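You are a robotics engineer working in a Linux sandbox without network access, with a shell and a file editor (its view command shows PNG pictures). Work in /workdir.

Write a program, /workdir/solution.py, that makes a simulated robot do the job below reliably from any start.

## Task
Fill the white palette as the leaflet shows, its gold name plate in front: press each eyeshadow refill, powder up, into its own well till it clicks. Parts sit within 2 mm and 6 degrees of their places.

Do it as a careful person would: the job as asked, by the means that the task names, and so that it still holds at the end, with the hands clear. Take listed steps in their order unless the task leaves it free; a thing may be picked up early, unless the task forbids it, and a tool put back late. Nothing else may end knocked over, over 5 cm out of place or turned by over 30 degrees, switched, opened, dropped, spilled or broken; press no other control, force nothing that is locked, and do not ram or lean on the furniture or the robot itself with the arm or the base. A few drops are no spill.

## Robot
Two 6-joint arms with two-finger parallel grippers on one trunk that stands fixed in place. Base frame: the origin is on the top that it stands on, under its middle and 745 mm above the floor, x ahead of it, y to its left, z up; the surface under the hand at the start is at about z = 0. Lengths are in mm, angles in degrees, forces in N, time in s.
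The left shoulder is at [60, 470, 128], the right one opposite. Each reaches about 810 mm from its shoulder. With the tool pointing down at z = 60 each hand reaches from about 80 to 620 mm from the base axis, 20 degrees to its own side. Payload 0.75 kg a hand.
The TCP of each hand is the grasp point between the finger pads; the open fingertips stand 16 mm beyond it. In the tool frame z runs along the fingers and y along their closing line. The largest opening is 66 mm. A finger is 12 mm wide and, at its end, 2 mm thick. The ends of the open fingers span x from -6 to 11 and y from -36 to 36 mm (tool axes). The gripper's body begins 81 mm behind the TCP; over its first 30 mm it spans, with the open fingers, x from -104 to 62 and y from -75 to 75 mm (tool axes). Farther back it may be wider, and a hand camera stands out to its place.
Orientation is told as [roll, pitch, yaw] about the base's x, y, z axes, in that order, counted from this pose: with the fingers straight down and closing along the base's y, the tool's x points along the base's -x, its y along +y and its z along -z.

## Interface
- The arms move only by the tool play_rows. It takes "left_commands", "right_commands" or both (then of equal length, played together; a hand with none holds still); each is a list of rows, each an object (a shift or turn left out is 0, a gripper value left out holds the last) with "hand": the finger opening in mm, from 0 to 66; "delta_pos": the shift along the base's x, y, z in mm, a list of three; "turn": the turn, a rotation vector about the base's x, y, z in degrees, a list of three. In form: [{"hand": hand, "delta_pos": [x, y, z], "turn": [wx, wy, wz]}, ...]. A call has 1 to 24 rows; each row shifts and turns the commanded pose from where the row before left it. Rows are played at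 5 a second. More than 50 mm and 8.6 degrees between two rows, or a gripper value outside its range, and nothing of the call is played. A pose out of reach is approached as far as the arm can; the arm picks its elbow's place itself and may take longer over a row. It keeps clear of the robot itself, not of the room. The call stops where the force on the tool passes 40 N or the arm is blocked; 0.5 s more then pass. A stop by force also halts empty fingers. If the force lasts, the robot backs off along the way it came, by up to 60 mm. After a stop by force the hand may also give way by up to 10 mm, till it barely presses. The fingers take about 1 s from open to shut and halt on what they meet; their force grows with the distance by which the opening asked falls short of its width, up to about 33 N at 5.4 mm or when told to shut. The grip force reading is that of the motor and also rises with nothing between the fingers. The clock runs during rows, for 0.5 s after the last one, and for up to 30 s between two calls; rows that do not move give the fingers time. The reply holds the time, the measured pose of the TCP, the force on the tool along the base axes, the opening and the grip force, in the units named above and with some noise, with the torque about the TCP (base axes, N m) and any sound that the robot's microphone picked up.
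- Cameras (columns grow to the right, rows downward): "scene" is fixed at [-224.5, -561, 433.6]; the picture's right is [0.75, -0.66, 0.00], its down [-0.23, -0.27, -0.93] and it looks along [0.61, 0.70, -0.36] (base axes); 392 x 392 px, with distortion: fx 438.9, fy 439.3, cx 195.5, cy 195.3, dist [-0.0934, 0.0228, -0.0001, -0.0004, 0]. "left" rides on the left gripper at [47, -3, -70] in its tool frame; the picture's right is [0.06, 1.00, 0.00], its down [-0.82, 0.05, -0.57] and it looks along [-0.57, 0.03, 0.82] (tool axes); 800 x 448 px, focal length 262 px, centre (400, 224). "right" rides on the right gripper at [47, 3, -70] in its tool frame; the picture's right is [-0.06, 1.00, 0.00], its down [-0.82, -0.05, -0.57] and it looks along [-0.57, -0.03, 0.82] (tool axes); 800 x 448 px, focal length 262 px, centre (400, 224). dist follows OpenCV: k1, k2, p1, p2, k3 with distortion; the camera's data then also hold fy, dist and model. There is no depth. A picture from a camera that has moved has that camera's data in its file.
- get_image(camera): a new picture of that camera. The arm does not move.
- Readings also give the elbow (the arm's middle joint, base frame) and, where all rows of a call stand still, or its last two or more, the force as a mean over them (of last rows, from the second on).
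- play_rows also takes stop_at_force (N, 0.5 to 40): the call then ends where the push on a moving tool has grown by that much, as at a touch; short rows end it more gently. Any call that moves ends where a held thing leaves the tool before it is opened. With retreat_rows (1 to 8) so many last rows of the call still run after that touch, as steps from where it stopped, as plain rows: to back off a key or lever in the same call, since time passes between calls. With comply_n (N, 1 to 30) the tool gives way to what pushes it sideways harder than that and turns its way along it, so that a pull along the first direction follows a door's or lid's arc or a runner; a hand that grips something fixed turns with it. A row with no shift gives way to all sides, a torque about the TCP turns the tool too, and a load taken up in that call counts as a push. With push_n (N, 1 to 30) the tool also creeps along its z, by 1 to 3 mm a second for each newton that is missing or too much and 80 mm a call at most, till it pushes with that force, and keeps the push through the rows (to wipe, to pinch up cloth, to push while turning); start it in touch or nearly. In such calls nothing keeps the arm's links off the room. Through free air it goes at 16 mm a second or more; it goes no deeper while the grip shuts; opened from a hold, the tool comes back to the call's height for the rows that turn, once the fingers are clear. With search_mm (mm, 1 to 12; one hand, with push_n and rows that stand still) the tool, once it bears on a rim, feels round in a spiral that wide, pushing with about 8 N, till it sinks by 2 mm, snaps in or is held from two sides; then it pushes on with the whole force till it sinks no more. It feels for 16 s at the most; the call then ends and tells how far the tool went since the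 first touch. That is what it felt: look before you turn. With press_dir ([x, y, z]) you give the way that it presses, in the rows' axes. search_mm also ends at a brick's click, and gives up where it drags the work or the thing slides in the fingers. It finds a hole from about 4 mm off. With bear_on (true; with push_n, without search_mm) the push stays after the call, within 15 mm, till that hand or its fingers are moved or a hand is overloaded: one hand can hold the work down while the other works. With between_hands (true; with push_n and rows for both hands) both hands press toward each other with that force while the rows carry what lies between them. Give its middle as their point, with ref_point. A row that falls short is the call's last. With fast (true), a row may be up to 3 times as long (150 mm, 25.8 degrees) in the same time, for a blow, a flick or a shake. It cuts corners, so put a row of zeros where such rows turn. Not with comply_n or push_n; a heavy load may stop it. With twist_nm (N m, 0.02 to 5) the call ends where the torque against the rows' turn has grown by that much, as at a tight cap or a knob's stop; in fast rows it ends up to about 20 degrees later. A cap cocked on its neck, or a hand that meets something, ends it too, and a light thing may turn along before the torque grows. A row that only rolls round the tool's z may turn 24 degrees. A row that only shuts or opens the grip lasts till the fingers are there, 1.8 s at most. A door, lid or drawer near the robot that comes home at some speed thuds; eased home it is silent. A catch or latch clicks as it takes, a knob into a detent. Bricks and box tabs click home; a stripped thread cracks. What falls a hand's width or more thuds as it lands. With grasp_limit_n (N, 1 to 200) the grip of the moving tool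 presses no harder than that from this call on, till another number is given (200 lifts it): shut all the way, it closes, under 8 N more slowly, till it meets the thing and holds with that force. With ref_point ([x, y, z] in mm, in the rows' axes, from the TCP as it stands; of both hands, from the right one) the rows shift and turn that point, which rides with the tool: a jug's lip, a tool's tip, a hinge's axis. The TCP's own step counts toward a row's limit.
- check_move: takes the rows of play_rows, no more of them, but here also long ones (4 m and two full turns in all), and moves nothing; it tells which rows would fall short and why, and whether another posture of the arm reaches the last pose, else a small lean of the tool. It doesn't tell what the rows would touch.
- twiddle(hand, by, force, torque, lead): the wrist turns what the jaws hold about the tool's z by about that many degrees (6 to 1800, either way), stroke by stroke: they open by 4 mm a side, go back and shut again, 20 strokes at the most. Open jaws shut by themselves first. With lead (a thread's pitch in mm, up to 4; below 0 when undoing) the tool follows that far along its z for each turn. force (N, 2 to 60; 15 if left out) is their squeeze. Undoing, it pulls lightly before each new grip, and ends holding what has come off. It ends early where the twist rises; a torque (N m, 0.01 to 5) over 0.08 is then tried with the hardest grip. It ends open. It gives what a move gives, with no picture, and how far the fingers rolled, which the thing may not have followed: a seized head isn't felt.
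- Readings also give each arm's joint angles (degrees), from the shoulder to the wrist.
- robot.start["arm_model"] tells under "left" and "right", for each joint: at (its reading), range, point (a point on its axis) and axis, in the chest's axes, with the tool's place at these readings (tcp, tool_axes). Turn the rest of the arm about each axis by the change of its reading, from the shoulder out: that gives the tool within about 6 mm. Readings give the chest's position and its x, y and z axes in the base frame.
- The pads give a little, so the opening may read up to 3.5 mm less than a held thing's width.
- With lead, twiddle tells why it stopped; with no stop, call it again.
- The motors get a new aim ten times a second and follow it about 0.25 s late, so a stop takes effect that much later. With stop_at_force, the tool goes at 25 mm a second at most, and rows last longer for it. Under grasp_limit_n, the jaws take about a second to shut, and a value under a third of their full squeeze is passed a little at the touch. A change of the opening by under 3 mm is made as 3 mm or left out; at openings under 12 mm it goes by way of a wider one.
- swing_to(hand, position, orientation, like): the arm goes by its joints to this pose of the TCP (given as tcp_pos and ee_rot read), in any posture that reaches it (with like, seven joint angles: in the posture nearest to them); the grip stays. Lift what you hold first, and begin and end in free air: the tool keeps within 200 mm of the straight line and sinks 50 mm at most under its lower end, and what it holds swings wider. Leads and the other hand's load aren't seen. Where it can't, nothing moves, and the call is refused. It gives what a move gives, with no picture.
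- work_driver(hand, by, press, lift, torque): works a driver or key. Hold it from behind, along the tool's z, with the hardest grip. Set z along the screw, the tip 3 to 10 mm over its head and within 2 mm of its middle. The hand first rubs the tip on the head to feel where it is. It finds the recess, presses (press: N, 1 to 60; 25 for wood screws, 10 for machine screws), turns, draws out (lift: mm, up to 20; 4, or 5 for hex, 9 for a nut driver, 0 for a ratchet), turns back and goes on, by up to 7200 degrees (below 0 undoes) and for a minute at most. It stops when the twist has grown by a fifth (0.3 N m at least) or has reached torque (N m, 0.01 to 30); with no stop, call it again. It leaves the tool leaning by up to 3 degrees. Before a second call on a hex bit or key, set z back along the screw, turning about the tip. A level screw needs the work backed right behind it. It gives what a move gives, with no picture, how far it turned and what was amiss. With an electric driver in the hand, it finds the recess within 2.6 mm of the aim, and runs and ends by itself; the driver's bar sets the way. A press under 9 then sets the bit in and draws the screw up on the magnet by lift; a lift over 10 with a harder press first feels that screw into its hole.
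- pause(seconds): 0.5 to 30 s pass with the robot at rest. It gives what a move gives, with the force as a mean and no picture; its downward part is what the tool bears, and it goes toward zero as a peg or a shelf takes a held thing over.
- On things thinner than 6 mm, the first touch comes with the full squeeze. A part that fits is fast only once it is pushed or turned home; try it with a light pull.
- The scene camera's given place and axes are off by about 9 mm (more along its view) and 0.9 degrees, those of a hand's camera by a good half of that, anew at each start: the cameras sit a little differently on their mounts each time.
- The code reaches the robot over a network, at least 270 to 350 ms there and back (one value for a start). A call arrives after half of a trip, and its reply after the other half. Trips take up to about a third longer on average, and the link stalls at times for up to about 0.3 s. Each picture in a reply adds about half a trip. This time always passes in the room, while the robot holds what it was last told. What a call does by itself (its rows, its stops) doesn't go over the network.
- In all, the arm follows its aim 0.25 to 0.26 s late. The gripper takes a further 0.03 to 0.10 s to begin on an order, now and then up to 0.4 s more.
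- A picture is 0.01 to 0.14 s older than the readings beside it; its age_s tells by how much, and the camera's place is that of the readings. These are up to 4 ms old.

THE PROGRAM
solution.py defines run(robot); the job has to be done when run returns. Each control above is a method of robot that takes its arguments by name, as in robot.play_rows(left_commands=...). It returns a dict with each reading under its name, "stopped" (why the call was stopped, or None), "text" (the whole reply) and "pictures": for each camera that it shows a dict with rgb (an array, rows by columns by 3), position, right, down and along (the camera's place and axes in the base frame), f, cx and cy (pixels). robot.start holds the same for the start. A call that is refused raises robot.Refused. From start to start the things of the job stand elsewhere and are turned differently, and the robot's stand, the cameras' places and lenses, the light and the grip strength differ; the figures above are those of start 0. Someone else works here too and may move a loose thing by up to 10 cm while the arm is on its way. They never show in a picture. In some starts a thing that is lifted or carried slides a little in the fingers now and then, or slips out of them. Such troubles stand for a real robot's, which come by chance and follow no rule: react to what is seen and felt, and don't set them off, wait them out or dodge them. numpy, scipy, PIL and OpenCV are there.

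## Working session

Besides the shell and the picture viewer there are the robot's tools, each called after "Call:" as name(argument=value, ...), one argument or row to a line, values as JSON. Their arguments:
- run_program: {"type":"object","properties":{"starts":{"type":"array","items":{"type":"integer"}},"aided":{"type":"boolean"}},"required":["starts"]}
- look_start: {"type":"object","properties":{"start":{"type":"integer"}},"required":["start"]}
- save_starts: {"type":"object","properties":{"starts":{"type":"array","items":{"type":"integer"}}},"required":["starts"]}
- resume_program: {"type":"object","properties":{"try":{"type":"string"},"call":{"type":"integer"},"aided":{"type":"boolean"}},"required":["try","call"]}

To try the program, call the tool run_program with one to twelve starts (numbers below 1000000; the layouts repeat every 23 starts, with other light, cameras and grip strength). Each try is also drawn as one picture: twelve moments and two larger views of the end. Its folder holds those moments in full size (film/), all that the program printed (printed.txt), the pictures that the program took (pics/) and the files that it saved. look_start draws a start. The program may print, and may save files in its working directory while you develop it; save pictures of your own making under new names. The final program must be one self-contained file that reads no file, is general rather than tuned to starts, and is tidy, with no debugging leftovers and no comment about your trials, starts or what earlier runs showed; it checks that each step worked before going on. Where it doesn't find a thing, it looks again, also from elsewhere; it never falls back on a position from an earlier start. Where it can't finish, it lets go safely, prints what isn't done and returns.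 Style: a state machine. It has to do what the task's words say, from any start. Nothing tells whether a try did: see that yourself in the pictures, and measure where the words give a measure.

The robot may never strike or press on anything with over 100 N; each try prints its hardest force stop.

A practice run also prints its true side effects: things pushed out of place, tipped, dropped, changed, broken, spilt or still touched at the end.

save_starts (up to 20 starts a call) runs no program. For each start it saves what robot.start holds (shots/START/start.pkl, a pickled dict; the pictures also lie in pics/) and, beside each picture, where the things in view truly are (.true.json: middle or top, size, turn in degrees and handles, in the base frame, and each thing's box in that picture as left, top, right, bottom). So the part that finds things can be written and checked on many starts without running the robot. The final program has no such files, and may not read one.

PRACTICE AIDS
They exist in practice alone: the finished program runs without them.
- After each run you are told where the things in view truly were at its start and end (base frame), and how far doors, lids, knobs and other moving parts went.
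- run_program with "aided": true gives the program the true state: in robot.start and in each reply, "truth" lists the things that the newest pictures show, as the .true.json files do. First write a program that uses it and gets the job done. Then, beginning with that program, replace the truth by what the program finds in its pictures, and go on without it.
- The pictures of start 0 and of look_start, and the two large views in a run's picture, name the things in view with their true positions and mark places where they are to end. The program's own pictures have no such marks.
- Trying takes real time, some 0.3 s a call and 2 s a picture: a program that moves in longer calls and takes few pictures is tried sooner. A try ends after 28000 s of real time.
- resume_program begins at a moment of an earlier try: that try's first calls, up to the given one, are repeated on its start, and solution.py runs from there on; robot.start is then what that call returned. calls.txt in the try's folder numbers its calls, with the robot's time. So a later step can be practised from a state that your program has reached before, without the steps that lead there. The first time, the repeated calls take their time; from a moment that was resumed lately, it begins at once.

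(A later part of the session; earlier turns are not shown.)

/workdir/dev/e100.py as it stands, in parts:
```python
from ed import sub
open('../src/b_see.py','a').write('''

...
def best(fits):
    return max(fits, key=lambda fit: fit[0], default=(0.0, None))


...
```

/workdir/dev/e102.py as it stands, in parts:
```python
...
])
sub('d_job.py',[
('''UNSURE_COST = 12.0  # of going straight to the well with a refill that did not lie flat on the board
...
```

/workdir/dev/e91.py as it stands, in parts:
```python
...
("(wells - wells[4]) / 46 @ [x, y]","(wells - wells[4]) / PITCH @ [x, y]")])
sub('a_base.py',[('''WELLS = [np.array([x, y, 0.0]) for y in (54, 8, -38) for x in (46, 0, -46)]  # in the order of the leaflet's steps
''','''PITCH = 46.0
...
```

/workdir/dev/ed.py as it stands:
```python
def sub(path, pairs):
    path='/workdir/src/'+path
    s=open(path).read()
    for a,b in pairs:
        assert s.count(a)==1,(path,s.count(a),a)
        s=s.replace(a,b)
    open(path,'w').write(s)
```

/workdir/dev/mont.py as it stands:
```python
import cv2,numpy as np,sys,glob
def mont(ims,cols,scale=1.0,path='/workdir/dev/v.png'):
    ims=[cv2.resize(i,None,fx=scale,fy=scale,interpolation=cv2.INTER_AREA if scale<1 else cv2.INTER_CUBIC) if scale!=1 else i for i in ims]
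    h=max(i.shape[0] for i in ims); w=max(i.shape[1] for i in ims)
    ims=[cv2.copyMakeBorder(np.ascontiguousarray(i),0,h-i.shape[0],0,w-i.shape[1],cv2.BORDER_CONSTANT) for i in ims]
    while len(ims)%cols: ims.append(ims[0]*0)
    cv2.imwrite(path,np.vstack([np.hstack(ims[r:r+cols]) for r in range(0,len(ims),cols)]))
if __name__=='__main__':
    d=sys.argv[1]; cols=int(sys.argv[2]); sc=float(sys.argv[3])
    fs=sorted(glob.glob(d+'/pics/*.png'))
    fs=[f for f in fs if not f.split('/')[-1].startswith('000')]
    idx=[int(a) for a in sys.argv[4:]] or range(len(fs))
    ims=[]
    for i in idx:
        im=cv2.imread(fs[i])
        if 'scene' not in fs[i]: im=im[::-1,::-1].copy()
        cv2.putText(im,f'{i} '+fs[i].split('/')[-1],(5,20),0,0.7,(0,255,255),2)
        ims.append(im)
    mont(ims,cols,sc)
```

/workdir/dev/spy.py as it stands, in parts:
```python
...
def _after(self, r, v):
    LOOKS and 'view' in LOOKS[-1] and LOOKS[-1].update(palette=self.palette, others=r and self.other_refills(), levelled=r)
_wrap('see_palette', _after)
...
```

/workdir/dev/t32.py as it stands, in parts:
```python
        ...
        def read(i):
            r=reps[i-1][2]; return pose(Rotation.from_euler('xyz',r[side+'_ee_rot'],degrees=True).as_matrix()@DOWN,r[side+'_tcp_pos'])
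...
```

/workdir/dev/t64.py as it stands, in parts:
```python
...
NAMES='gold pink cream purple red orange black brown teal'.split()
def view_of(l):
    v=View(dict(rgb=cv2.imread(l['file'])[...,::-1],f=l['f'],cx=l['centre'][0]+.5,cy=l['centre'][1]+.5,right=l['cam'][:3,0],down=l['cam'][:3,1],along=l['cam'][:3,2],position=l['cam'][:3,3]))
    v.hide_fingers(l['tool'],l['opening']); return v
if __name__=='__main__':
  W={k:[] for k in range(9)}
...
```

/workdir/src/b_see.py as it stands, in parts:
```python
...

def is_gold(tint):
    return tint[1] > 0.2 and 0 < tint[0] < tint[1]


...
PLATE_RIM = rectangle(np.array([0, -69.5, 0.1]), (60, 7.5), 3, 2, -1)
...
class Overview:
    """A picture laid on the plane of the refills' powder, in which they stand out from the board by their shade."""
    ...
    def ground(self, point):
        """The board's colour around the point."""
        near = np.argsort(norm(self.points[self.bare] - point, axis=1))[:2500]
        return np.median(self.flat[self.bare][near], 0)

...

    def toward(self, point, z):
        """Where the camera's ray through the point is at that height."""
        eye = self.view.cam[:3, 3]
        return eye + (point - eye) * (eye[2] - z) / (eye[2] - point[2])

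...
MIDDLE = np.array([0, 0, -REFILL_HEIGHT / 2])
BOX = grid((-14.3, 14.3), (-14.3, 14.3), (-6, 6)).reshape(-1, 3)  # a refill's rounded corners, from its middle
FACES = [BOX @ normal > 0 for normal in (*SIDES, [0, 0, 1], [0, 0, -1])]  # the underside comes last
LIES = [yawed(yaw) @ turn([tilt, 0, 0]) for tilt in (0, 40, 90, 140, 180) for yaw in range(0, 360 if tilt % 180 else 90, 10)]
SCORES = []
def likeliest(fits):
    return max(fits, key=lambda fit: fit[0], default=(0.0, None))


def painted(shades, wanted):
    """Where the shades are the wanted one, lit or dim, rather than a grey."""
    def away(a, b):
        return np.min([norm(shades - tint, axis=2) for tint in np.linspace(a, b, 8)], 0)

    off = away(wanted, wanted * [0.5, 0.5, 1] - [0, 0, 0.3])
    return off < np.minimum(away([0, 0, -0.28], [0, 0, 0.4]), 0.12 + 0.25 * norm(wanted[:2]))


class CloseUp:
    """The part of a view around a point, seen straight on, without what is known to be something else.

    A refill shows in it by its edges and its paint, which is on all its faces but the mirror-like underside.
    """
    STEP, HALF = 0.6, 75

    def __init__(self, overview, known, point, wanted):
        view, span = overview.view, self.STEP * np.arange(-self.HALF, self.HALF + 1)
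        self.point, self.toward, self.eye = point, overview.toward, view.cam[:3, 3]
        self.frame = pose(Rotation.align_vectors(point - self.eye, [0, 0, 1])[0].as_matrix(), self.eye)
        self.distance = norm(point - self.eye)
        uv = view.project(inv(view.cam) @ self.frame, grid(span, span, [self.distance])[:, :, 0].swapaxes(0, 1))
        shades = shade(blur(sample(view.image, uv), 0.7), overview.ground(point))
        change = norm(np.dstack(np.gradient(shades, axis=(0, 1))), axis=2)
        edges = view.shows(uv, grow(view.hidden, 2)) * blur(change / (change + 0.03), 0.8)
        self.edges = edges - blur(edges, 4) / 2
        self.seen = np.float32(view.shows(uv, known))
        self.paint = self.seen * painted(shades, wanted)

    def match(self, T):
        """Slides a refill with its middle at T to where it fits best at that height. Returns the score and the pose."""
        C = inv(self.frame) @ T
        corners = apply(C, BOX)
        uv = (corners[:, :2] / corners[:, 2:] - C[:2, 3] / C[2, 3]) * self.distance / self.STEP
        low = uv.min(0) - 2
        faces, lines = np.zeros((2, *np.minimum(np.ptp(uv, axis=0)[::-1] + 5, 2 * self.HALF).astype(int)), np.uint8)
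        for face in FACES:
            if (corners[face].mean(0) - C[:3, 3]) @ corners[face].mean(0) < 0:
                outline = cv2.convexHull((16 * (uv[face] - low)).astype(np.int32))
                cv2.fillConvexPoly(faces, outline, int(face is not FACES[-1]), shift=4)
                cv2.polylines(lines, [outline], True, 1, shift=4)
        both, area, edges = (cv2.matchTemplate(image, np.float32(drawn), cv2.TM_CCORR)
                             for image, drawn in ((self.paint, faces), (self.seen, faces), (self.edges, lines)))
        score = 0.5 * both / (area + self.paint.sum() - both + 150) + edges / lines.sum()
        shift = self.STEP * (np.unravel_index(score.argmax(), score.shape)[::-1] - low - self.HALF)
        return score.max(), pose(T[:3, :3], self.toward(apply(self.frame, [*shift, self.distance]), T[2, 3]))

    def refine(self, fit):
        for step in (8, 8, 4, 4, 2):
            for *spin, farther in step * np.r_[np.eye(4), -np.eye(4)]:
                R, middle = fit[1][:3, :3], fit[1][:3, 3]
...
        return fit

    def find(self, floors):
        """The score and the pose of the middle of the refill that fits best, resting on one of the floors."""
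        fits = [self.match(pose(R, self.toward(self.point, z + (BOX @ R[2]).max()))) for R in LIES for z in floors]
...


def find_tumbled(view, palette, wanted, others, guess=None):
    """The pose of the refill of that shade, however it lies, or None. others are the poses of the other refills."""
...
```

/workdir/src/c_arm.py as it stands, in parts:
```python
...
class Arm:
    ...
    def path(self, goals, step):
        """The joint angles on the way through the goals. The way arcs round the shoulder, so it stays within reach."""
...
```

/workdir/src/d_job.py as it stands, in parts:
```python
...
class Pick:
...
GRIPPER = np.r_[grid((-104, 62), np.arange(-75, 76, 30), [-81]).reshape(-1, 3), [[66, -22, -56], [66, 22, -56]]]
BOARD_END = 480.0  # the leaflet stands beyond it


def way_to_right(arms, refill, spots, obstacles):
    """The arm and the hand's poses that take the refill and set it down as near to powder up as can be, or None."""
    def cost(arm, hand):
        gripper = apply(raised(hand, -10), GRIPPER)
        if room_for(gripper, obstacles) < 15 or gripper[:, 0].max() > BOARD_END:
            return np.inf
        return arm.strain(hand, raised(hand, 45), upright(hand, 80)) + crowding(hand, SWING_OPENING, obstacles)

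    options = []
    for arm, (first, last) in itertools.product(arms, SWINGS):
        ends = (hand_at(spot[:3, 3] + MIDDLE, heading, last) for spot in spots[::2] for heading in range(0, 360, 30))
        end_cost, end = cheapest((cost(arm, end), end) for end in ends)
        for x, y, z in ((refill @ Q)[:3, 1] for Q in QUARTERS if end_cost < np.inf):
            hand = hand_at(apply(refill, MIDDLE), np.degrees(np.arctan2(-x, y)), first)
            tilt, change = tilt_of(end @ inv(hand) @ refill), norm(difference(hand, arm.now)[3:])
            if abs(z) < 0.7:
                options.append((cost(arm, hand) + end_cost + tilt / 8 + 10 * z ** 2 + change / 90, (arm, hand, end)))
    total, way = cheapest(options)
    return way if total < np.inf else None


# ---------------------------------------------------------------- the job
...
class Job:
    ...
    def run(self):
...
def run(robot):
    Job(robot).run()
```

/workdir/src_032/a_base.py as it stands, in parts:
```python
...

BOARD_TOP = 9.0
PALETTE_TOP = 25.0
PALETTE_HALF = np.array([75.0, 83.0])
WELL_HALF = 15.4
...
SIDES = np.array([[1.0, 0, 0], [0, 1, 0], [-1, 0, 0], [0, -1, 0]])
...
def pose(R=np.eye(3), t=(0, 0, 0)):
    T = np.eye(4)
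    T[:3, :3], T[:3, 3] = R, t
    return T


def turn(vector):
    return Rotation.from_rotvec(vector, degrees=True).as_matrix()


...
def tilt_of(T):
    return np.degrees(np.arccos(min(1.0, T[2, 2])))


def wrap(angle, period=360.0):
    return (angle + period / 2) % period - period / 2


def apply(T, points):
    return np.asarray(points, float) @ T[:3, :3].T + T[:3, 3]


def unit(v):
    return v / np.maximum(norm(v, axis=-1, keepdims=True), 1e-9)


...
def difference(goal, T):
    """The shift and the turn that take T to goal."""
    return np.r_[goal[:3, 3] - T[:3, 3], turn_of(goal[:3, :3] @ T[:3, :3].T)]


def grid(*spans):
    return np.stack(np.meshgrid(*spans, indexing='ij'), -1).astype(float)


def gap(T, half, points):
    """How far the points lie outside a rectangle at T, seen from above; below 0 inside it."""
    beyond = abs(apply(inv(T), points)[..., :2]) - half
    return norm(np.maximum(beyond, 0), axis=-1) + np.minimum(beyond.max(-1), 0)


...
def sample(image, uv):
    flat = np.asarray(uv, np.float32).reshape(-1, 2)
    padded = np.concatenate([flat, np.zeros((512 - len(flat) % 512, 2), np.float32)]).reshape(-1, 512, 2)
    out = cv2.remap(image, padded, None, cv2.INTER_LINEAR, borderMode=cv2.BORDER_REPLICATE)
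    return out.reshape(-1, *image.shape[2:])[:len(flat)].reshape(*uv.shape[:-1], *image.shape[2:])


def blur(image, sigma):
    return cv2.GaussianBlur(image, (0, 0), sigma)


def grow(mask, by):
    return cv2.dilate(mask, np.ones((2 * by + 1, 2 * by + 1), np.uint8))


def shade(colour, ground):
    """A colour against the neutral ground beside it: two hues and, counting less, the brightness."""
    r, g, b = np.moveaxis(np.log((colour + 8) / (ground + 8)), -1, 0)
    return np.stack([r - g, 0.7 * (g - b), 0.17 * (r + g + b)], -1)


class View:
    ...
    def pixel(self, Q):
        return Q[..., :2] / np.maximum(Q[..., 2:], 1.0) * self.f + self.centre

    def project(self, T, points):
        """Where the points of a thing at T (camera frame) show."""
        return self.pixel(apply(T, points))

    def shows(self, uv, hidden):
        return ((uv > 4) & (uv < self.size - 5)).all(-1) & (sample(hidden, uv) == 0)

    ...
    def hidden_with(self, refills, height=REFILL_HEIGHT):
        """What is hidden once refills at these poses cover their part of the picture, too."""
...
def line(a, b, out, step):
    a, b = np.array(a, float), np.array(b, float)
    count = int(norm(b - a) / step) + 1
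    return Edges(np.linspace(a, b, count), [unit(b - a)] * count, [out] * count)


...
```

Call:
run_program(
  starts=[620,621,622,623],
  aided=true,
)

```text
start 620: the program ran to its end; ended at 1012 s after 441 calls; force stops 0; side effects: none; picture: runs/034_start620/film.png
truly, at the start (base frame, mm): white refill palette middle [297.0, 60.0, 17.0], turned -90.0 degrees; cream eyeshadow refill middle [365.0, -165.0, 16.0], turned -90.0 degrees; pink eyeshadow refill middle [245.0, 215.0, 16.0], turned -90.0 degrees; gold eyeshadow refill middle [245.0, -95.0, 16.0], turned -90.0 degrees; orange eyeshadow refill middle [365.0, 285.0, 16.0], turned -90.0 degrees; red eyeshadow refill middle [365.0, 215.0, 16.0], turned -90.0 degrees; purple eyeshadow refill middle [245.0, -165.0, 16.0], turned -90.0 degrees; teal eyeshadow refill middle [245.0, 285.0, 16.0], turned -90.0 degrees; brown eyeshadow refill middle [365.0, -95.0, 16.0], turned -90.0 degrees; black eyeshadow refill middle [305.0, 250.0, 16.0], turned -90.0 degrees; grey work board middle [325.0, 60.0, 5.0], turned -90.0 degrees; palette leaflet middle [592.0, 60.0, 133.0], turned -90.0 degrees
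truly, at the end (base frame, mm): white refill palette middle [314.0, 54.0, 17.0], turned -93.0 degrees; cream eyeshadow refill middle [370.0, 97.0, 25.0], turned -3.0 degrees; pink eyeshadow refill middle [368.0, 51.0, 25.0], turned 88.0 degrees; gold eyeshadow refill middle [365.0, 5.0, 25.0], turned -92.0 degrees; orange eyeshadow refill middle [324.0, 100.0, 25.0], turned -93.0 degrees; red eyeshadow refill middle [322.0, 54.0, 25.0], turned 177.0 degrees; purple eyeshadow refill middle [319.0, 8.0, 25.0], turned -93.0 degrees; teal eyeshadow refill middle [279.0, 102.0, 25.0], turned 177.0 degrees; brown eyeshadow refill middle [276.0, 56.0, 25.0], turned -93.0 degrees; black eyeshadow refill middle [273.0, 10.0, 25.0], turned 176.0 degrees; grey work board middle [325.0, 60.0, 5.0], turned -90.0 degrees
carry: the held thing left the tool
carry: the held thing left the tool
carry: the held thing left the tool
carry: the held thing left the tool
carry: the held thing left the tool
All refills have clicked into their wells.
calls 441 t 1012 cpu 119

start 621: the program ran to its end; ended at 1171 s after 448 calls; force stops 0; side effects: none; picture: runs/034_start621/film.png
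truly, at the start (base frame, mm): white refill palette middle [279.0, 9.0, 17.0], turned -105.0 degrees; cream eyeshadow refill middle [365.0, -215.0, 16.0], turned -90.0 degrees; pink eyeshadow refill middle [245.0, 165.0, 16.0], turned -90.0 degrees; gold eyeshadow refill middle [245.0, -145.0, 16.0], turned -90.0 degrees; orange eyeshadow refill middle [365.0, 235.0, 16.0], turned -90.0 degrees; red eyeshadow refill middle [348.0, 176.0, 16.0], turned -179.0 degrees; purple eyeshadow refill middle [245.0, -215.0, 16.0], turned -90.0 degrees; teal eyeshadow refill middle [248.0, 246.0, 16.0], turned 117.0 degrees; brown eyeshadow refill middle [365.0, -145.0, 16.0], turned -90.0 degrees; black eyeshadow refill middle [305.0, 200.0, 16.0], turned -90.0 degrees; grey work board middle [325.0, 10.0, 5.0], turned -90.0 degrees; palette leaflet middle [592.0, 10.0, 133.0], turned -90.0 degrees
truly, at the end (base frame, mm): white refill palette middle [291.0, 3.0, 17.0], turned -88.0 degrees; cream eyeshadow refill middle [344.0, 50.0, 25.0], turned -88.0 degrees; pink eyeshadow refill middle [345.0, 4.0, 25.0], turned -178.0 degrees; gold eyeshadow refill middle [98.0, -32.0, 7.0], turned -56.0 degrees; orange eyeshadow refill middle [298.0, 49.0, 25.0], turned 1.0 degrees; red eyeshadow refill middle [299.0, 3.0, 25.0], turned -178.0 degrees; purple eyeshadow refill middle [301.0, -43.0, 25.0], turned -88.0 degrees; teal eyeshadow refill middle [252.0, 47.0, 25.0], turned 93.0 degrees; brown eyeshadow refill middle [253.0, 1.0, 25.0], turned -88.0 degrees; black eyeshadow refill middle [255.0, -45.0, 25.0], turned -88.0 degrees
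carry: the held thing left the tool
locate_tumbled: the tumbled refill is out of reach
locate_tumbled: the tumbled refill is out of reach
carry: the held thing left the tool
carry: the held thing left the tool
carry: the held thing left the tool
carry: the held thing left the tool
Not done: well 1, its refill was lost, or could not be turned powder up.
calls 448 t 1170 cpu 195

start 622: the program ran to its end; ended at 856 s after 378 calls; force stops 0; side effects: none; picture: runs/034_start622/film.png
truly, at the start (base frame, mm): white refill palette middle [278.0, 60.0, 17.0], turned -60.0 degrees; cream eyeshadow refill middle [365.0, -165.0, 16.0], turned -90.0 degrees; pink eyeshadow refill middle [245.0, 215.0, 16.0], turned -90.0 degrees; gold eyeshadow refill middle [242.0, -107.0, 16.0], turned -159.0 degrees; orange eyeshadow refill middle [365.0, 285.0, 16.0], turned -90.0 degrees; red eyeshadow refill middle [365.0, 215.0, 16.0], turned -90.0 degrees; purple eyeshadow refill middle [245.0, -165.0, 16.0], turned -90.0 degrees; teal eyeshadow refill middle [239.0, 303.0, 16.0], turned 35.0 degrees; brown eyeshadow refill middle [365.0, -95.0, 16.0], turned -90.0 degrees; black eyeshadow refill middle [305.0, 250.0, 16.0], turned -90.0 degrees; grey work board middle [325.0, 60.0, 5.0], turned -90.0 degrees; palette leaflet middle [597.0, 60.0, 133.0], turned -90.0 degrees
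truly, at the end (base frame, mm): white refill palette middle [295.0, 50.0, 17.0], turned -91.0 degrees; cream eyeshadow refill middle [350.0, 95.0, 25.0], turned -91.0 degrees; pink eyeshadow refill middle [349.0, 49.0, 25.0], turned 179.0 degrees; gold eyeshadow refill middle [348.0, 3.0, 25.0], turned 179.0 degrees; orange eyeshadow refill middle [304.0, 96.0, 25.0], turned 180.0 degrees; red eyeshadow refill middle [303.0, 50.0, 25.0], turned 179.0 degrees; purple eyeshadow refill middle [302.0, 4.0, 25.0], turned -92.0 degrees; teal eyeshadow refill middle [258.0, 97.0, 25.0], turned -1.0 degrees; brown eyeshadow refill middle [257.0, 51.0, 25.0], turned -92.0 degrees; black eyeshadow refill middle [256.0, 5.0, 25.0], turned -180.0 degrees; grey work board middle [325.0, 60.0, 5.0], turned -90.0 degrees
carry: the held thing left the tool
carry: the held thing left the tool
carry: the held thing left the tool
carry: the held thing left the tool
carry: the held thing left the tool
All refills have clicked into their wells.
calls 378 t 856 cpu 108

start 623: the program ran to its end; ended at 1028 s after 434 calls; force stops 0; side effects: none; picture: runs/034_start623/film.png
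truly, at the start (base frame, mm): white refill palette middle [297.0, -90.0, 17.0], turned -90.0 degrees; cream eyeshadow refill middle [365.0, -315.0, 16.0], turned -90.0 degrees; pink eyeshadow refill middle [228.0, 68.0, 16.0], turned 82.0 degrees; gold eyeshadow refill middle [245.0, -245.0, 16.0], turned -90.0 degrees; orange eyeshadow refill middle [365.0, 135.0, 16.0], turned -90.0 degrees; red eyeshadow refill middle [365.0, 65.0, 16.0], turned -90.0 degrees; purple eyeshadow refill middle [245.0, -315.0, 16.0], turned -90.0 degrees; teal eyeshadow refill middle [245.0, 135.0, 16.0], turned -90.0 degrees; brown eyeshadow refill middle [365.0, -245.0, 16.0], turned -90.0 degrees; black eyeshadow refill middle [305.0, 100.0, 16.0], turned -90.0 degrees; grey work board middle [325.0, -90.0, 5.0], turned -90.0 degrees; palette leaflet middle [592.0, -90.0, 133.0], turned -90.0 degrees
truly, at the end (base frame, mm): white refill palette middle [313.0, -71.0, 17.0], turned -89.0 degrees; cream eyeshadow refill middle [366.0, -23.0, 25.0], turned 1.0 degrees; pink eyeshadow refill middle [367.0, -69.0, 25.0], turned -179.0 degrees; gold eyeshadow refill middle [368.0, -115.0, 25.0], turned 1.0 degrees; orange eyeshadow refill middle [320.0, -24.0, 25.0], turned -90.0 degrees; red eyeshadow refill middle [321.0, -70.0, 25.0], turned -90.0 degrees; purple eyeshadow refill middle [322.0, -116.0, 25.0], turned 91.0 degrees; teal eyeshadow refill middle [274.0, -25.0, 25.0], turned -88.0 degrees; brown eyeshadow refill middle [275.0, -71.0, 25.0], turned 0.0 degrees; black eyeshadow refill middle [276.0, -117.0, 25.0], turned -88.0 degrees; grey work board middle [325.0, -90.0, 5.0], turned -90.0 degrees
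carry: the held thing left the tool
locate_tumbled: the tumbled refill is out of reach
locate_tumbled: the tumbled refill is out of reach
locate_tumbled: the tumbled refill is out of reach
locate_tumbled: the tumbled refill is out of reach
locate_tumbled: the tumbled refill is out of reach
right_refill: the fingers missed the refill
carry: the held thing left the tool
carry: the held thing left the tool
carry: the right arm cannot reach [365.  77.  96.]
carry: the held thing left the tool
All refills have clicked into their wells.
calls 434 t 1028 cpu 163
```

```bash
cd /workdir/dev; cat > tt.sh <<'E'
#!/bin/sh
# the tumbled parts of traces
for r in "$@"; do echo "== $r"; sed 's/np.float64//g; s/array//g' ../runs/$r/trace.txt | awk '/^\[/{st=$3; k=$4} /TROUBLE/{print k, $0} /tumbled [0-9]/{print st, $0} /swing/&&st=="right_refill"{print}' | sed 's/  */ /g; s/\.0\b//g; s/\[ /[/g; s/(((/(/g; s/((/(/g; s/locate_tumbled tumbled/ LT/; s/right_refill tumbled/ RR/; s/survey tumbled/ sv/' | cut -c1-130; done
E
sh tt.sh 034_start620 034_start622; sh tt.sh 034_start621 034_start623 | head -90
```

```text
== 034_start620
pink TROUBLE injected drop [308.4 136. 68.3]
 sv 65 0.74 ([315.9, 183.1, 18.9]), 171, 80) true ([316, 182, 16], 80, 180)
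 LT 67 0.81 ([316.3, 183.9, 16.8]), 176, -10) true ([316, 182, 16], 80, 180)
 swing left [([316.3, 183.9, 16.8]), -52, 0), ([233.7, -56.7, 15.5]), 42, 45)] ends 136
 RR 70 0.77 ([316.7, 184.6, 18.6]), 175, -10) true ([316, 182, 16], 80, 180)
 sv 83 0.79 ([242.8, -64.6, 18.8]), 172, 60) true ([242, -67, 16], 150, 180)
 LT 86 0.72 ([310.8, -127.4, 20.3]), 176, 62) true ([313, -130, 16], 151, 180)
 swing right [([310.8, -127.4, 20.3]), -83, 45), ([233.7, -56.7, 15.5]), 22, -33)] ends 100
 RR 89 0.71 ([314.5, -122.2, 22.6]), 178, 62) true ([313, -130, 16], 151, 180)
 sv 102 0.9 ([233.1, -56. , 31. ]), 92, 0) true ([231, -55, 24], 92, 90)
 sv 109 0.92 ([231.9, -57.3, 27.1]), 108, 180) true ([231, -55, 24], 92, 90)
 LT 111 0.88 ([231.5, -50.9, 28.6]), 90, 0) true ([231, -55, 24], 92, 90)
 swing left [([231.5, -50.9, 28.6]), -18, 0), ([233.7, -56.7, 15.5]), 42, 45)] ends 45
 RR 114 0.91 ([231.8, -52.2, 26.7]), 90, 0) true ([231, -55, 24], 92, 90)
cream TROUBLE injected drop [263.1 208.4 69.9]
orange TROUBLE injected drop [352.4 93.8 69.5]
 sv 272 0.81 ([371.7, 80.3, 30.1]), 16, -91) true ([367, 80, 37], -91, 26)
 LT 274 0.74 ([367.7, 82.1, 38.8]), 32, 0) true ([367, 80, 37], -91, 26)
 swing left [([367.7, 82.1, 38.8]), -38, 0), ([233.7, -56.7, 15.5]), 42, 45)] ends 13
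 RR 277 0.85 ([368. , 80.4, 35. ]), 30, 0) true ([367, 80, 37], -91, 26)
black TROUBLE injected drop [319.2 120. 64.4]
 sv 331 0.66 ([326.5, 141.9, 23.3]), 96, 178) true ([324, 143, 24], -92, 90)
 LT 333 0.69 ([324.5, 144.3, 7.2]), 104, 178) true ([324, 143, 24], -92, 90)
 swing left [([324.5, 144.3, 7.2]), -41, 12), ([233.7, -64.7, 15.5]), -107, -33)] ends 59
 RR 336 0.7 ([325.7, 145. , 8.9]), 106, 178) true ([324, 143, 24], -92, 90)
teal TROUBLE injected drop [305.8 208.2 71.6]
== 034_start622
pink TROUBLE injected drop [279.3 126. 68.4]
 sv 58 0.89 ([269.6, 116.5, 31. ]), 11, 33) true ([266, 113, 32], -145, 0)
 LT 60 0.9 ([269.4, 115. , 31. ]), 3, 34) true ([266, 113, 32], -145, 0)
 swing left [([269.4, 115. , 31. ]), 3, 0), ([230. , -55.9, 15.5]), 12, 0)] ends 3
 RR 63 0.89 ([268.7, 115.4, 31. ]), 8, 34) true ([266, 113, 32], -145, 0)
purple TROUBLE injected drop [295.2 -109.9 62. ]
red TROUBLE injected drop [294.1 175.2 68.1]
orange TROUBLE injected drop [300. 156.3 65.7]
black TROUBLE injected drop [285.7 64. 64.2]
 sv 283 0.64 ([304.2, 61. , 23.5]), 13, 77) true ([297, 63, 38], -102, 0)
 LT 285 0.74 ([299.1, 64.5, 37.9]), 7, 76) true ([297, 63, 38], -102, 0)
 swing left [([299.1, 64.5, 37.9]), 45, 0), ([230. , -55.9, 15.5]), 12, 0)] ends 7
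 RR 288 0.72 ([299.3, 64.6, 36. ]), 8, 76) true ([297, 63, 38], -102, 0)
== 034_start621
gold TROUBLE injected drop [232.9 -13.9 71. ]
 sv 39 0 False true ([98, -32, 7], -56, 180)
 sv 41 0 False true ([98, -32, 7], -56, 180)
 sv 44 0.63 ([475.3, -115.7, 34.3]), 152, -86) true ([98, -32, 7], -56, 180)
gold TROUBLE the tumbled refill is out of reach
 sv 46 0 False true ([98, -32, 7], -56, 180)
 sv 48 0 False true ([98, -32, 7], -56, 180)
 sv 51 0 False true ([98, -32, 7], -56, 180)
 sv 53 0 False true ([98, -32, 7], -56, 180)
 sv 56 0 False true ([98, -32, 7], -56, 180)
 sv 59 0.62 ([483.2, -114.5, 34.3]), 140, -86) true ([98, -32, 7], -56, 180)
gold TROUBLE the tumbled refill is out of reach
 sv 61 0 False true ([98, -32, 7], -56, 180)
 sv 63 0 False true ([98, -32, 7], -56, 180)
 sv 66 0 False true ([98, -32, 7], -56, 180)
 sv 68 0 False true ([98, -32, 7], -56, 180)
 sv 71 0 False true ([98, -32, 7], -56, 180)
 sv 74 0.59 False true ([98, -32, 7], -56, 180)
 sv 77 0 False true ([98, -32, 7], -56, 180)
 sv 80 0 False true ([98, -32, 7], -56, 180)
 sv 83 0 False true ([98, -32, 7], -56, 180)
 sv 86 0 False true ([98, -32, 7], -56, 180)
 sv 89 0 False true ([98, -32, 7], -56, 180)
 sv 92 0.59 False true ([98, -32, 7], -56, 180)
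 sv 95 0 False true ([98, -32, 7], -56, 180)
 sv 98 0 False true ([98, -32, 7], -56, 180)
 sv 101 0 False true ([98, -32, 7], -56, 180)
 sv 104 0 False true ([98, -32, 7], -56, 180)
 sv 107 0 False true ([98, -32, 7], -56, 180)
 sv 110 0 False true ([98, -32, 7], -56, 180)
 sv 113 0 False true ([98, -32, 7], -56, 180)
 sv 116 0.57 False true ([98, -32, 7], -56, 180)
 sv 119 0 False true ([98, -32, 7], -56, 180)
 sv 122 0 False true ([98, -32, 7], -56, 180)
 sv 125 0 False true ([98, -32, 7], -56, 180)
 sv 128 0 False true ([98, -32, 7], -56, 180)
 sv 131 0 False true ([98, -32, 7], -56, 180)
 sv 134 0.58 False true ([98, -32, 7], -56, 180)
 sv 137 0 False true ([98, -32, 7], -56, 180)
 sv 140 0 False true ([98, -32, 7], -56, 180)
 sv 143 0 False true ([98, -32, 7], -56, 180)
 sv 146 0 False true ([98, -32, 7], -56, 180)
 sv 149 0 False true ([98, -32, 7], -56, 180)
pink TROUBLE injected drop [256.3 79.3 64.1]
 sv 166 0.91 ([237.5, 77.8, 31. ]), 11, 26) true ([236, 75, 32], -155, 0)
 LT 168 0.93 ([238.6, 79.2, 32.7]), 2, 26) true ([236, 75, 32], -155, 0)
 swing left [([238.6, 79.2, 32.7]), 1, 0), ([246.8, 126.2, 15.5]), 1, 0)] ends 2
 RR 171 0.93 ([237.9, 78.5, 32.7]), 9, 26) true ([236, 75, 32], -155, 0)
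cream TROUBLE injected drop [265.7 -101.2 63.7]
red TROUBLE injected drop [238.4 97.6 63.3]
orange TROUBLE injected drop [281.2 51.5 63.7]
 sv 329 0.97 ([308.6, 45.5, 6.6]), 17, 90) true ([302, 49, 30], -89, 23)
 LT 331 0.88 ([304.8, 49.7, 26.3]), 26, -86) true ([302, 49, 30], -89, 23)
 swing right [([304.8, 49.7, 26.3]), -61, 12), ([310.8, -113.8, 15.5]), -24, -33)] ends 19
 RR 335 0.94 ([306.9, 49.4, 19.3]), 31, -88) true ([302, 49, 30], -89, 23)
== 034_start623
gold TROUBLE injected drop [357.8 -136.3 70.5]
 sv 26 0.65 ([422. , -148.8, 21.9]), 171, 79) true ([430, -158, 16], -16, 180)
gold TROUBLE the tumbled refill is out of reach
 sv 28 0.59 False true ([430, -158, 16], -16, 180)
 sv 30 0.58 False true ([430, -158, 16], -16, 180)
 sv 33 0.66 ([427. , -150.6, 18.9]), 176, 76) true ([430, -158, 16], -16, 180)
gold TROUBLE the tumbled refill is out of reach
 sv 35 0 False true ([430, -158, 16], -16, 180)
 sv 37 0.6 ([428.4, -153. , 22.8]), 173, 74) true ([430, -158, 16], -16, 180)
gold TROUBLE the tumbled refill is out of reach
 sv 39 0 False true ([430, -158, 16], -16, 180)
 sv 41 0.65 ([428.3, -153.6, 22.8]), 171, 78) true ([430, -158, 16], -16, 180)
gold TROUBLE the tumbled refill is out of reach
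 sv 43 0.65 ([427.1, -153. , 22.8]), 173, 76) true ([430, -158, 16], -16, 180)
gold TROUBLE the tumbled refill is out of reach
 sv 45 0 False true ([430, -158, 16], -16, 180)
 sv 47 0.63 ([429.7, -157.2, 34.6]), 171, 74) true ([430, -158, 16], -16, 180)
 LT 50 0.8 ([427.6, -152.3, 29.2]), 179, -13) true ([430, -158, 16], -16, 180)
 swing right [([427.6, -152.3, 29.2]), -54, 45), ([270.6, 31.9, 15.5]), 82, -33)] ends 101
 RR 53 0.77 ([416.8, -155.5, 22.4]), 174, -15) true ([430, -158, 16], -16, 180)
 sv 67 0.9 ([277.6, 39. , 13.6]), 92, -120) true ([280, 26, 24], -30, 90)
 LT 69 0.84 ([293.2, 23.1, 0.3]), 122, -110) true ([280, 26, 24], -30, 90)
 swing left [([293.2, 23.1, 0.3]), 42, 12), ([214.6, 23.9, 15.5]), -48, -33)] ends 78
 RR 73 0.92 ([292.9, 16. , 5.6]), 118, -106) true ([280, 26, 24], -30, 90)
gold TROUBLE the fingers missed the refill
 sv 82 0.87 ([278.6, 18.5, 21.4]), 105, -125) true ([278, 23, 24], -31, 90)
 LT 84 0.82 ([273.2, 19.7, 23.3]), 98, 52) true ([278, 23, 24], -31, 90)
 swing left [([273.2, 19.7, 23.3]), 27, 0), ([270.6, 23.9, 15.5]), 66, 45)] ends 53
 RR 87 0.86 ([274. , 20.5, 23.3]), 96, 52) true ([278, 23, 24], -31, 90)
pink TROUBLE injected drop [324.3 -240.3 71.8]
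purple TROUBLE injected drop [292.1 -174.4 71.6]
 sv 203 0.85 ([281.9, -196.2, 27.3]), 86, 154) true ([286, -205, 24], -27, 90)
 sv 209 0.86 ([282.1, -196.9, 23.3]), 93, -26) true ([286, -205, 24], -27, 90)
```

```bash
cd /workdir/dev; cat > t68.py <<'E'
# offline check of the tumbled finder on logged looks
from t64 import *
import t64,sys,os,time
from mont import mont
def load(run):
    L=pickle.load(open(f'../runs/{run}/looks0.pkl','rb'))
    F=sorted(glob.glob(f'../runs/{run}/pics/*.png'),key=lambda f:int(os.path.basename(f).split('_')[0]))[3:]
    for l in L: l['file']=F[l['index']-1]; l['run']=run
    return L
def one(l):
    name=NAMES[l['k']]; tr=l['truth'][name+' eyeshadow refill']; c=np.array(tr['centre']); v=view_of(l)
    tp=(np.array(l['truth']['white refill palette']['centre'])-l['palette'][:3,3])*[1,1,0]
    uv=v.project(inv(v.cam),c-tp); vis=bool(v.shows(uv[None],v.hidden)[0]) and apply(inv(v.cam),c)[2]>0 and c[0]>120
    g=l['guess'] if len(l['guess']) else None
    SCORES.clear(); T=find_tumbled(v,l['palette'],l['shades'][l['k']],l['others'],g)
    s=SCORES[-1] if SCORES else 0
    return dict(l=l,vis=vis,T=T,s=s,tr=tr,err=None if T is None else apply(T,MIDDLE)+tp-c,dt=None if T is None else tilt_of(T)-tr['tilt'],d=norm(c-v.cam[:3,3]))
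def draw(r):
    l=r['l']; v=view_of(l); im=cv2.imread(l['file']); im=cv2.add(im,im//2)
    T=r['T'] if r['T'] is not None else pose(t=r['tr']['centre'])
    C=inv(v.cam)@T; uv=v.project(C,MIDDLE)
    raw=cv2.getRectSubPix(im,(120,120),tuple(map(float,uv)))
    if r['T'] is not None:
      for a,b in itertools.combinations(BOX,2):
        if (a!=b).sum()==1: cv2.line(im,*[tuple(map(int,16*q)) for q in v.project(C,[a+MIDDLE,b+MIDDLE])],(0,255,0) if a[2]+b[2]<12 else (0,0,255),1,shift=4)
    im=np.vstack([raw,cv2.getRectSubPix(im,(120,120),tuple(map(float,uv)))]); cv2.putText(im,f"{l['run'][-3:]}:{l['n']} {r['s']:.2f}",(2,12),0,0.45,(0,255,255),1); return im
if __name__=='__main__':
    from multiprocessing import Pool
    Ls=[l for run in sys.argv[1:] for l in load(run) if 'tumbled' in l]
    with Pool(2) as p: R=p.map(one,Ls)
    bad=[]
    for st in ('survey','locate_tumbled','right_refill'):
        rr=[r for r in R if r['l']['state']==st]
        ok=[r for r in rr if r['T'] is not None and norm(r['err'][:2])<30]
        fp=[r for r in rr if r['T'] is not None and norm(r['err'][:2])>=30]
        miss=[r for r in rr if r['T'] is None and r['vis'] and r['d']<260]
        E=np.array([np.r_[r['err'],r['dt']] for r in ok])
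        print(st,len(rr),'found',len(ok),'false',[round(float(r['s']),2) for r in fp],'missed',[round(float(r['s']),2) for r in miss],'z mean %.1f'%E[:,2].mean(),'rms',np.sqrt((E**2).mean(0)).round(1),'low',np.sort([r['s'] for r in ok])[:4].round(2))
        bad+=fp+miss+[r for r in ok if abs(r['err'][2])>7 or abs(r['dt'])>20]
    for r in bad: print(r['l']['run'][-3:],r['l']['n'],r['l']['state'][:3],NAMES[r['l']['k']],'%.2f'%r['s'],None if r['T'] is None else (r['err'].round(),round(r['dt'])),r['tr']['tilt'],'lev',r['l'].get('levelled'),'d',round(r['d']))
    mont([draw(r) for r in bad[:36]],12,1.1)
E
time python3 t68.py 034_start620 034_start621 034_start622 034_start623
```

```text
survey 67 found 22 false [0.63, 0.62] missed [0.59, 0.53, 0.0, 0.0, 0.0] z mean -0.1 rms [3.4 2.7 8.7 9.7] low [0.61 0.61 0.64 0.65]
locate_tumbled 14 found 14 false [] missed [] z mean -1.7 rms [ 4.8  4.1  8.8 10.3] low [0.69 0.74 0.74 0.75]
right_refill 14 found 14 false [] missed [] z mean -2.6 rms [ 6.7  3.3  7.6 10.4] low [0.7  0.71 0.72 0.77]
621 44 sur gold 0.63 (array([377., -81.,  27.]), -28) 180 lev True d 217
621 59 sur gold 0.62 (array([385., -83.,  27.]), -40) 180 lev True d 288
623 28 sur gold 0.59 None 180 lev True d 186
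623 30 sur gold 0.53 None 180 lev True d 201
623 35 sur gold 0.00 None 180 lev True d 187
623 39 sur gold 0.00 None 180 lev True d 190
623 45 sur gold 0.00 None 180 lev True d 181
621 329 sur orange 0.97 (array([  4.,  -7., -23.]), -6) 23 lev True d 177
622 283 sur black 0.64 (array([  4.,  -5., -15.]), 13) 0 lev True d 155
623 47 sur gold 0.61 (array([ 5., -2., 19.]), -9) 180 lev True d 213
623 315 sur orange 0.82 (array([  2.,  -3., -14.]), 20) 0 lev True d 156
620 333 loc black 0.69 (array([  1.,  -0., -17.]), 14) 90 lev True d 158
623 50 loc gold 0.80 (array([ 3.,  2., 13.]), -1) 180 lev False d 174
623 69 loc gold 0.84 (array([ 15., -14., -24.]), 32) 90 lev True d 173
620 336 rig black 0.70 (array([  1.,   0., -15.]), 16) 90 lev True d 119
621 335 rig orange 0.94 (array([  9.,  -1., -11.]), 8) 23 lev True d 123
623 73 rig gold 0.92 (array([ 21.,  -8., -18.]), 28) 90 lev True d 115
real	0m35.373s
user	1m4.770s
sys	0m2.008s
```

View /workdir/dev/v.png

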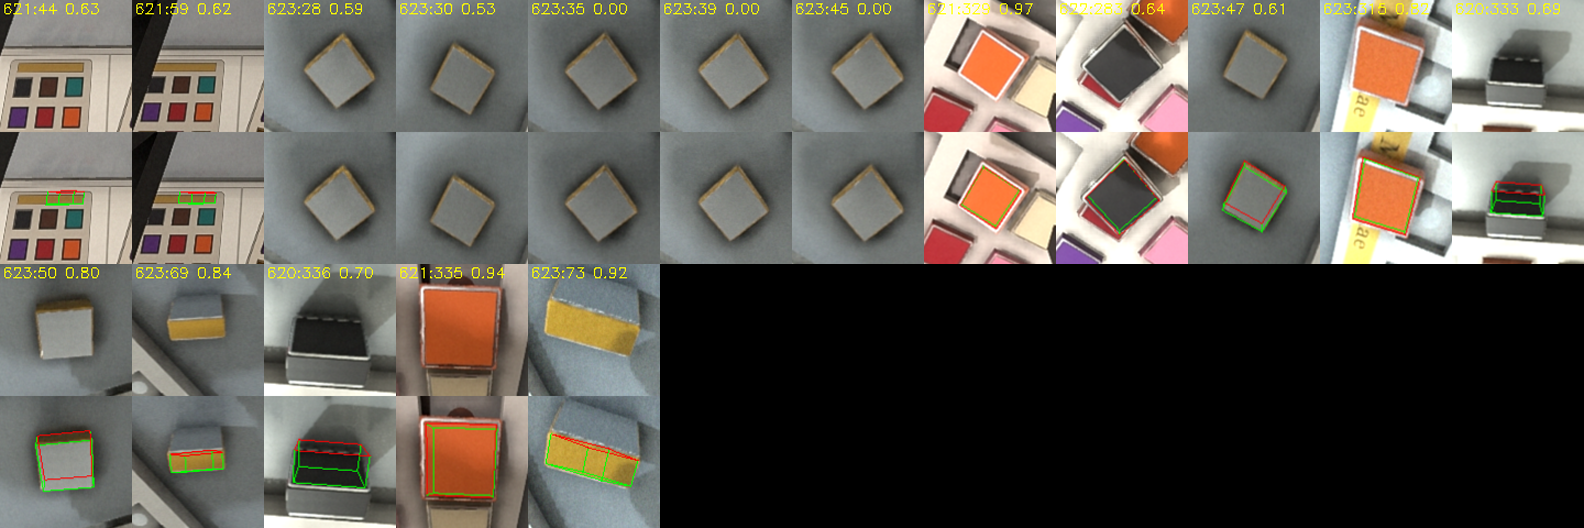

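```bash
cd /workdir/dev; python3 - <<'E'
s=open('../src/b_see.py').read()
i=s.index('class CloseUp:')
s=s[:i]+'''class CloseUp:
    """The part of a view around a point, seen straight on, without what is known to be something else.

    A refill shows in it by its edges and its paint, which is on all of it but the rim and the mirror-like underside.
    """
    STEP, HALF = 0.6, 75

    def __init__(self, overview, known, point, wanted):
        view, span = overview.view, self.STEP * np.arange(-self.HALF, self.HALF + 1)
        self.point, self.toward, self.eye = point, overview.toward, view.cam[:3, 3]
        self.frame = pose(Rotation.align_vectors(point - self.eye, [0, 0, 1])[0].as_matrix(), self.eye)
        self.distance = norm(point - self.eye)
        uv = view.project(inv(view.cam) @ self.frame, grid(span, span, [self.distance])[:, :, 0].swapaxes(0, 1))
        shades = shade(blur(sample(view.image, uv), 0.7), overview.ground(point))
        change = norm(np.dstack(np.gradient(shades, axis=(0, 1))), axis=2)
        edges = view.shows(uv, grow(view.hidden, 2)) * blur(change / (change + 0.03), 0.8)
        self.edges = edges - blur(edges, 4) / 2
        self.seen = np.float32(view.shows(uv, known))
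        self.paint = self.seen * painted(shades, wanted)
        aside = gap(overview.palette, PALETTE_HALF, point)
        self.floors = [BOARD_TOP] * int(aside > -15) + [PALETTE_TOP - 5, PALETTE_TOP + 5] * int(aside < 30)

    def oddness(self, T):
        """How far the pose is from resting on a floor and, on the open board, from doing so with a whole face."""
        lowest = apply(T, BOX)[:, 2].min()
        afloat = abs(lowest - np.clip(lowest, self.floors[0], self.floors[-1]))
        return P[0] * afloat + abs(wrap(tilt_of(T), 90)) * (P[1] if self.floors[-1] == BOARD_TOP else P[2])

    def match(self, T):
        """Slides a refill with its middle at T to where it fits best at that height. Returns the score and the pose."""
        C = inv(self.frame) @ T
        corners = apply(C, BOX * P[5])
        uv = (corners[:, :2] / corners[:, 2:] - C[:2, 3] / C[2, 3]) * self.distance / self.STEP
        low = uv.min(0) - 2
        paint, lines = np.zeros((2, *np.minimum(np.ptp(uv, axis=0)[::-1] + 5, 2 * self.HALF).astype(int)), np.uint8)
        for name, face in FACES:
            if (corners[face].mean(0) - C[:3, 3]) @ corners[face].mean(0) < 0:
                outline = cv2.convexHull((16 * (uv[face] - low)).astype(np.int32))
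                cv2.fillConvexPoly(paint, outline, int(name != 'underside'), shift=4)
                if P[3] and name == 'powder': cv2.polylines(paint, [outline], True, 0, P[3], shift=4)
                cv2.polylines(lines, [outline], True, 1, shift=4)
        both, area, edges = (cv2.matchTemplate(image, np.float32(drawn), cv2.TM_CCORR)
                             for image, drawn in ((self.paint, paint), (self.seen, paint), (self.edges, lines)))
        score = P[6] * both / (area + self.paint.sum() - both + 150) + edges / (lines.sum() * (1 - P[4]) + 250 * P[4]) - self.oddness(T)
        shift = self.STEP * (np.unravel_index(score.argmax(), score.shape)[::-1] - low - self.HALF)
        return score.max(), pose(T[:3, :3], self.toward(apply(self.frame, [*shift, self.distance]), T[2, 3]))

    def refine(self, fit):
        for step in (8, 8, 4, 4, 2):
            for *spin, farther in step * np.r_[np.eye(4), -np.eye(4)]:
                R, middle = fit[1][:3, :3], fit[1][:3, 3]
                fit = likeliest([fit, self.match(pose(turn(spin) @ R, middle + farther * unit(middle - self.eye)))])
        return fit

    def search(self):
        """The score and the pose of the middle of the refill that fits best."""
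        fits = [self.match(pose(R, self.toward(self.point, z + (BOX @ R[2]).max()))) for R in LIES for z in self.floors]
        return likeliest(map(self.refine, sorted(fits, key=lambda fit: -fit[0])[:8]))


def find_tumbled(view, palette, wanted, others, guess=None):
    """The pose of the refill of that shade, however it lies, or None. others are the poses of the other refills."""
    overview, to_camera = Overview(view, palette), inv(view.cam)
    if overview.bare.sum() < 500:
        return None
    known, plate = view.hidden_with([to_camera @ T for T in others]), apply(to_camera @ palette, PLATE_RIM.points)
    if plate[:, 2].max() > 10:
        cv2.fillConvexPoly(known, cv2.convexHull(view.pixel(plate[plate[:, 2] > 10]).astype(np.int32)), 1)
    known = grow(known, 4)
    if guess is None:
        fits = [CloseUp(overview, known, point, wanted).search() for point in overview.specks(known, wanted)]
    else:
        close_up = CloseUp(overview, known, apply(guess, MIDDLE), wanted)
        fits = [close_up.refine(close_up.match(guess @ pose(t=MIDDLE)))]
    score, T = likeliest(fit for fit in fits if view.shows(view.project(to_camera @ fit[1], BOX), view.hidden).sum() > 5)
    SCORES.append(score)
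    return T @ pose(t=-MIDDLE) if score > P[7] else None
P = [0.006, 0.004, 0.0007, 2, 0.4, 1.0, 0.5, 0.55]
'''
s=s.replace('''FACES = [BOX @ normal > 0 for normal in (*SIDES, [0, 0, 1], [0, 0, -1])]  # the underside comes last''','''FACES = [*(('wall', BOX @ d > 0) for d in SIDES), ('powder', BOX[:, 2] > 0), ('underside', BOX[:, 2] < 0)]''')
j=s.index('def painted('); k=s.index('class CloseUp:')
painted=s[j:k]; s=s[:j]+s[k:]
s=s.replace('def is_gold(',painted+'def is_gold(')
s=s.replace('''    def toward(self, point, z):''','''    def specks(self, known, wanted):
        """The places on the board that show most of that shade, leaving out the known parts of the picture."""
        unknown = self.view.shows(self.view.project(inv(self.view.cam), self.points), known)
        paint = painted(shade(self.flat, self.ground(self.points[self.seen].mean(0))), wanted)
        paint = blur(np.float32(paint & unknown & self.seen), 6)
        peaks = (paint == maximum_filter(paint, 21)) & (paint > 0.025) & (self.points[..., 0] < BOARD_END - 25)
        return self.points[peaks][np.argsort(-paint[peaks])[:5]]

    def toward(self, point, z):''')
open('../src/b_see.py','w').write(s)
from ed import sub
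sub('a_base.py',[('BOARD_TOP = 9.0\n','BOARD_TOP = 9.0\nBOARD_END = 480.0  # the leaflet leans back from beyond it\n')])
sub('d_job.py',[('BOARD_END = 480.0  # the leaflet stands beyond it\n',''),
('gripper[:, 0].max() > BOARD_END:','(gripper @ [1, 0, -0.5]).max() > BOARD_END:'),
('''            tilt, change = tilt_of(end @ inv(hand) @ refill), norm(difference(hand, arm.now)[3:])
            if abs(z) < 0.7:
                options.append((cost(arm, hand) + end_cost + tilt / 8 + 10 * z ** 2 + change / 90, (arm, hand, end)))
''','''            if abs(z) < 0.7:
                tilt = tilt_of(end @ inv(hand) @ refill)
                settled = 90 * np.searchsorted([60, 108], tilt)
                outcome = settled / 6 + abs(tilt - settled) / 15 + 10 * z ** 2
                options.append((cost(arm, hand) + end_cost + outcome + norm(difference(hand, arm.now)) / 200, (arm, hand, end)))
''')])
E
cat > t69.py <<'E'
from t68 import *
import t64
from multiprocessing import Pool
Ls=[l for run in sorted(glob.glob('../runs/03[4-9]*/looks0.pkl')) for l in load(run.split('/')[2]) if 'tumbled' in l]
Ls=[l for l in Ls if l['truth'][NAMES[l['k']]+' eyeshadow refill']['centre'][0]>120 or l['n']<62]
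Ls+=[{**l,'guess':(),'state':'survey'} for c in pickle.load(open('tum1.pkl','rb')) for l in c if l['levelled']]
def job(a):
    P[:]=a[0]; r=one(a[1]); r['l']=r['l']['state']; return r
base=list(P)
for ch in eval(sys.argv[1]):
    q=list(base)
    for i,x in ch.items(): q[i]=x
    with Pool(2) as p: R=p.map(job,[(q,l) for l in Ls])
    out=str(ch)
    for name,rr in (('far',[r for r in R if r['l']=='survey']),('near',[r for r in R if r['l']!='survey'])):
        ok=[r for r in rr if r['T'] is not None and norm(r['err'][:2])<30]
        fp=[round(float(r['s']),2) for r in rr if r['T'] is not None and norm(r['err'][:2])>=30]
        E=np.array([np.r_[r['err'],r['dt']] for r in ok])
        out+=f"\n   {name} {len(ok)}/{len(rr)} fp {fp} zmean {E[:,2].mean():.1f} rms {np.sqrt((E**2).mean(0)).round(1)} gross {np.sum((abs(E[:,2])>8)|(abs(E[:,3])>25))} low {np.sort([r['s'] for r in ok])[:5].round(2)}"
    print(out,flush=True)
E
time python3 t69.py "[{},{3:0},{4:0},{0:0.012},{6:0.35}]"
```

```text
{}
   far 68/124 fp [0.72, 0.68] zmean 0.1 rms [ 3.5  2.4  3.8 26.6] gross 8 low [0.55 0.56 0.57 0.57 0.57]
   near 28/28 fp [] zmean 2.1 rms [ 4.   2.8  4.2 15.1] gross 3 low [0.59 0.6  0.61 0.65 0.68]
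{3: 0}
   far 69/124 fp [0.72, 0.65] zmean -0.0 rms [ 3.6  2.7  4.1 26.4] gross 10 low [0.55 0.56 0.57 0.57 0.58]
   near 28/28 fp [] zmean 0.4 rms [ 4.1  2.7  4.8 13.5] gross 3 low [0.6  0.6  0.61 0.68 0.68]
{4: 0}
   far 70/124 fp [0.67] zmean 0.0 rms [ 3.5  3.5  3.6 25.2] gross 7 low [0.55 0.56 0.56 0.57 0.57]
   near 28/28 fp [] zmean 0.4 rms [4.3 3.1 4.1 7.6] gross 2 low [0.59 0.6  0.63 0.65 0.7 ]
{0: 0.012}
   far 66/124 fp [0.72, 0.68] zmean -0.0 rms [ 3.6  2.5  3.9 26.8] gross 8 low [0.55 0.56 0.57 0.57 0.58]
   near 28/28 fp [] zmean 1.4 rms [ 3.9  2.8  3.2 15.1] gross 2 low [0.58 0.58 0.61 0.64 0.65]
{6: 0.35}
   far 60/124 fp [0.61, 0.59] zmean 0.0 rms [ 3.7  2.5  3.8 26.1] gross 6 low [0.55 0.55 0.55 0.56 0.56]
   near 26/28 fp [] zmean 1.7 rms [ 4.   1.7  4.1 13.7] gross 2 low [0.56 0.58 0.59 0.59 0.6 ]<string>:60: RuntimeWarning: invalid value encountered in arccos
<string>:60: RuntimeWarning: invalid value encountered in arccos
<string>:60: RuntimeWarning: invalid value encountered in arccos
<string>:60: RuntimeWarning: invalid value encountered in arccos
<string>:60: RuntimeWarning: invalid value encountered in arccos
<string>:60: RuntimeWarning: invalid value encountered in arccos
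<string>:60: RuntimeWarning: invalid value encountered in arccos

real	6m46.742s
user	12m53.133s
sys	0m12.901s
```

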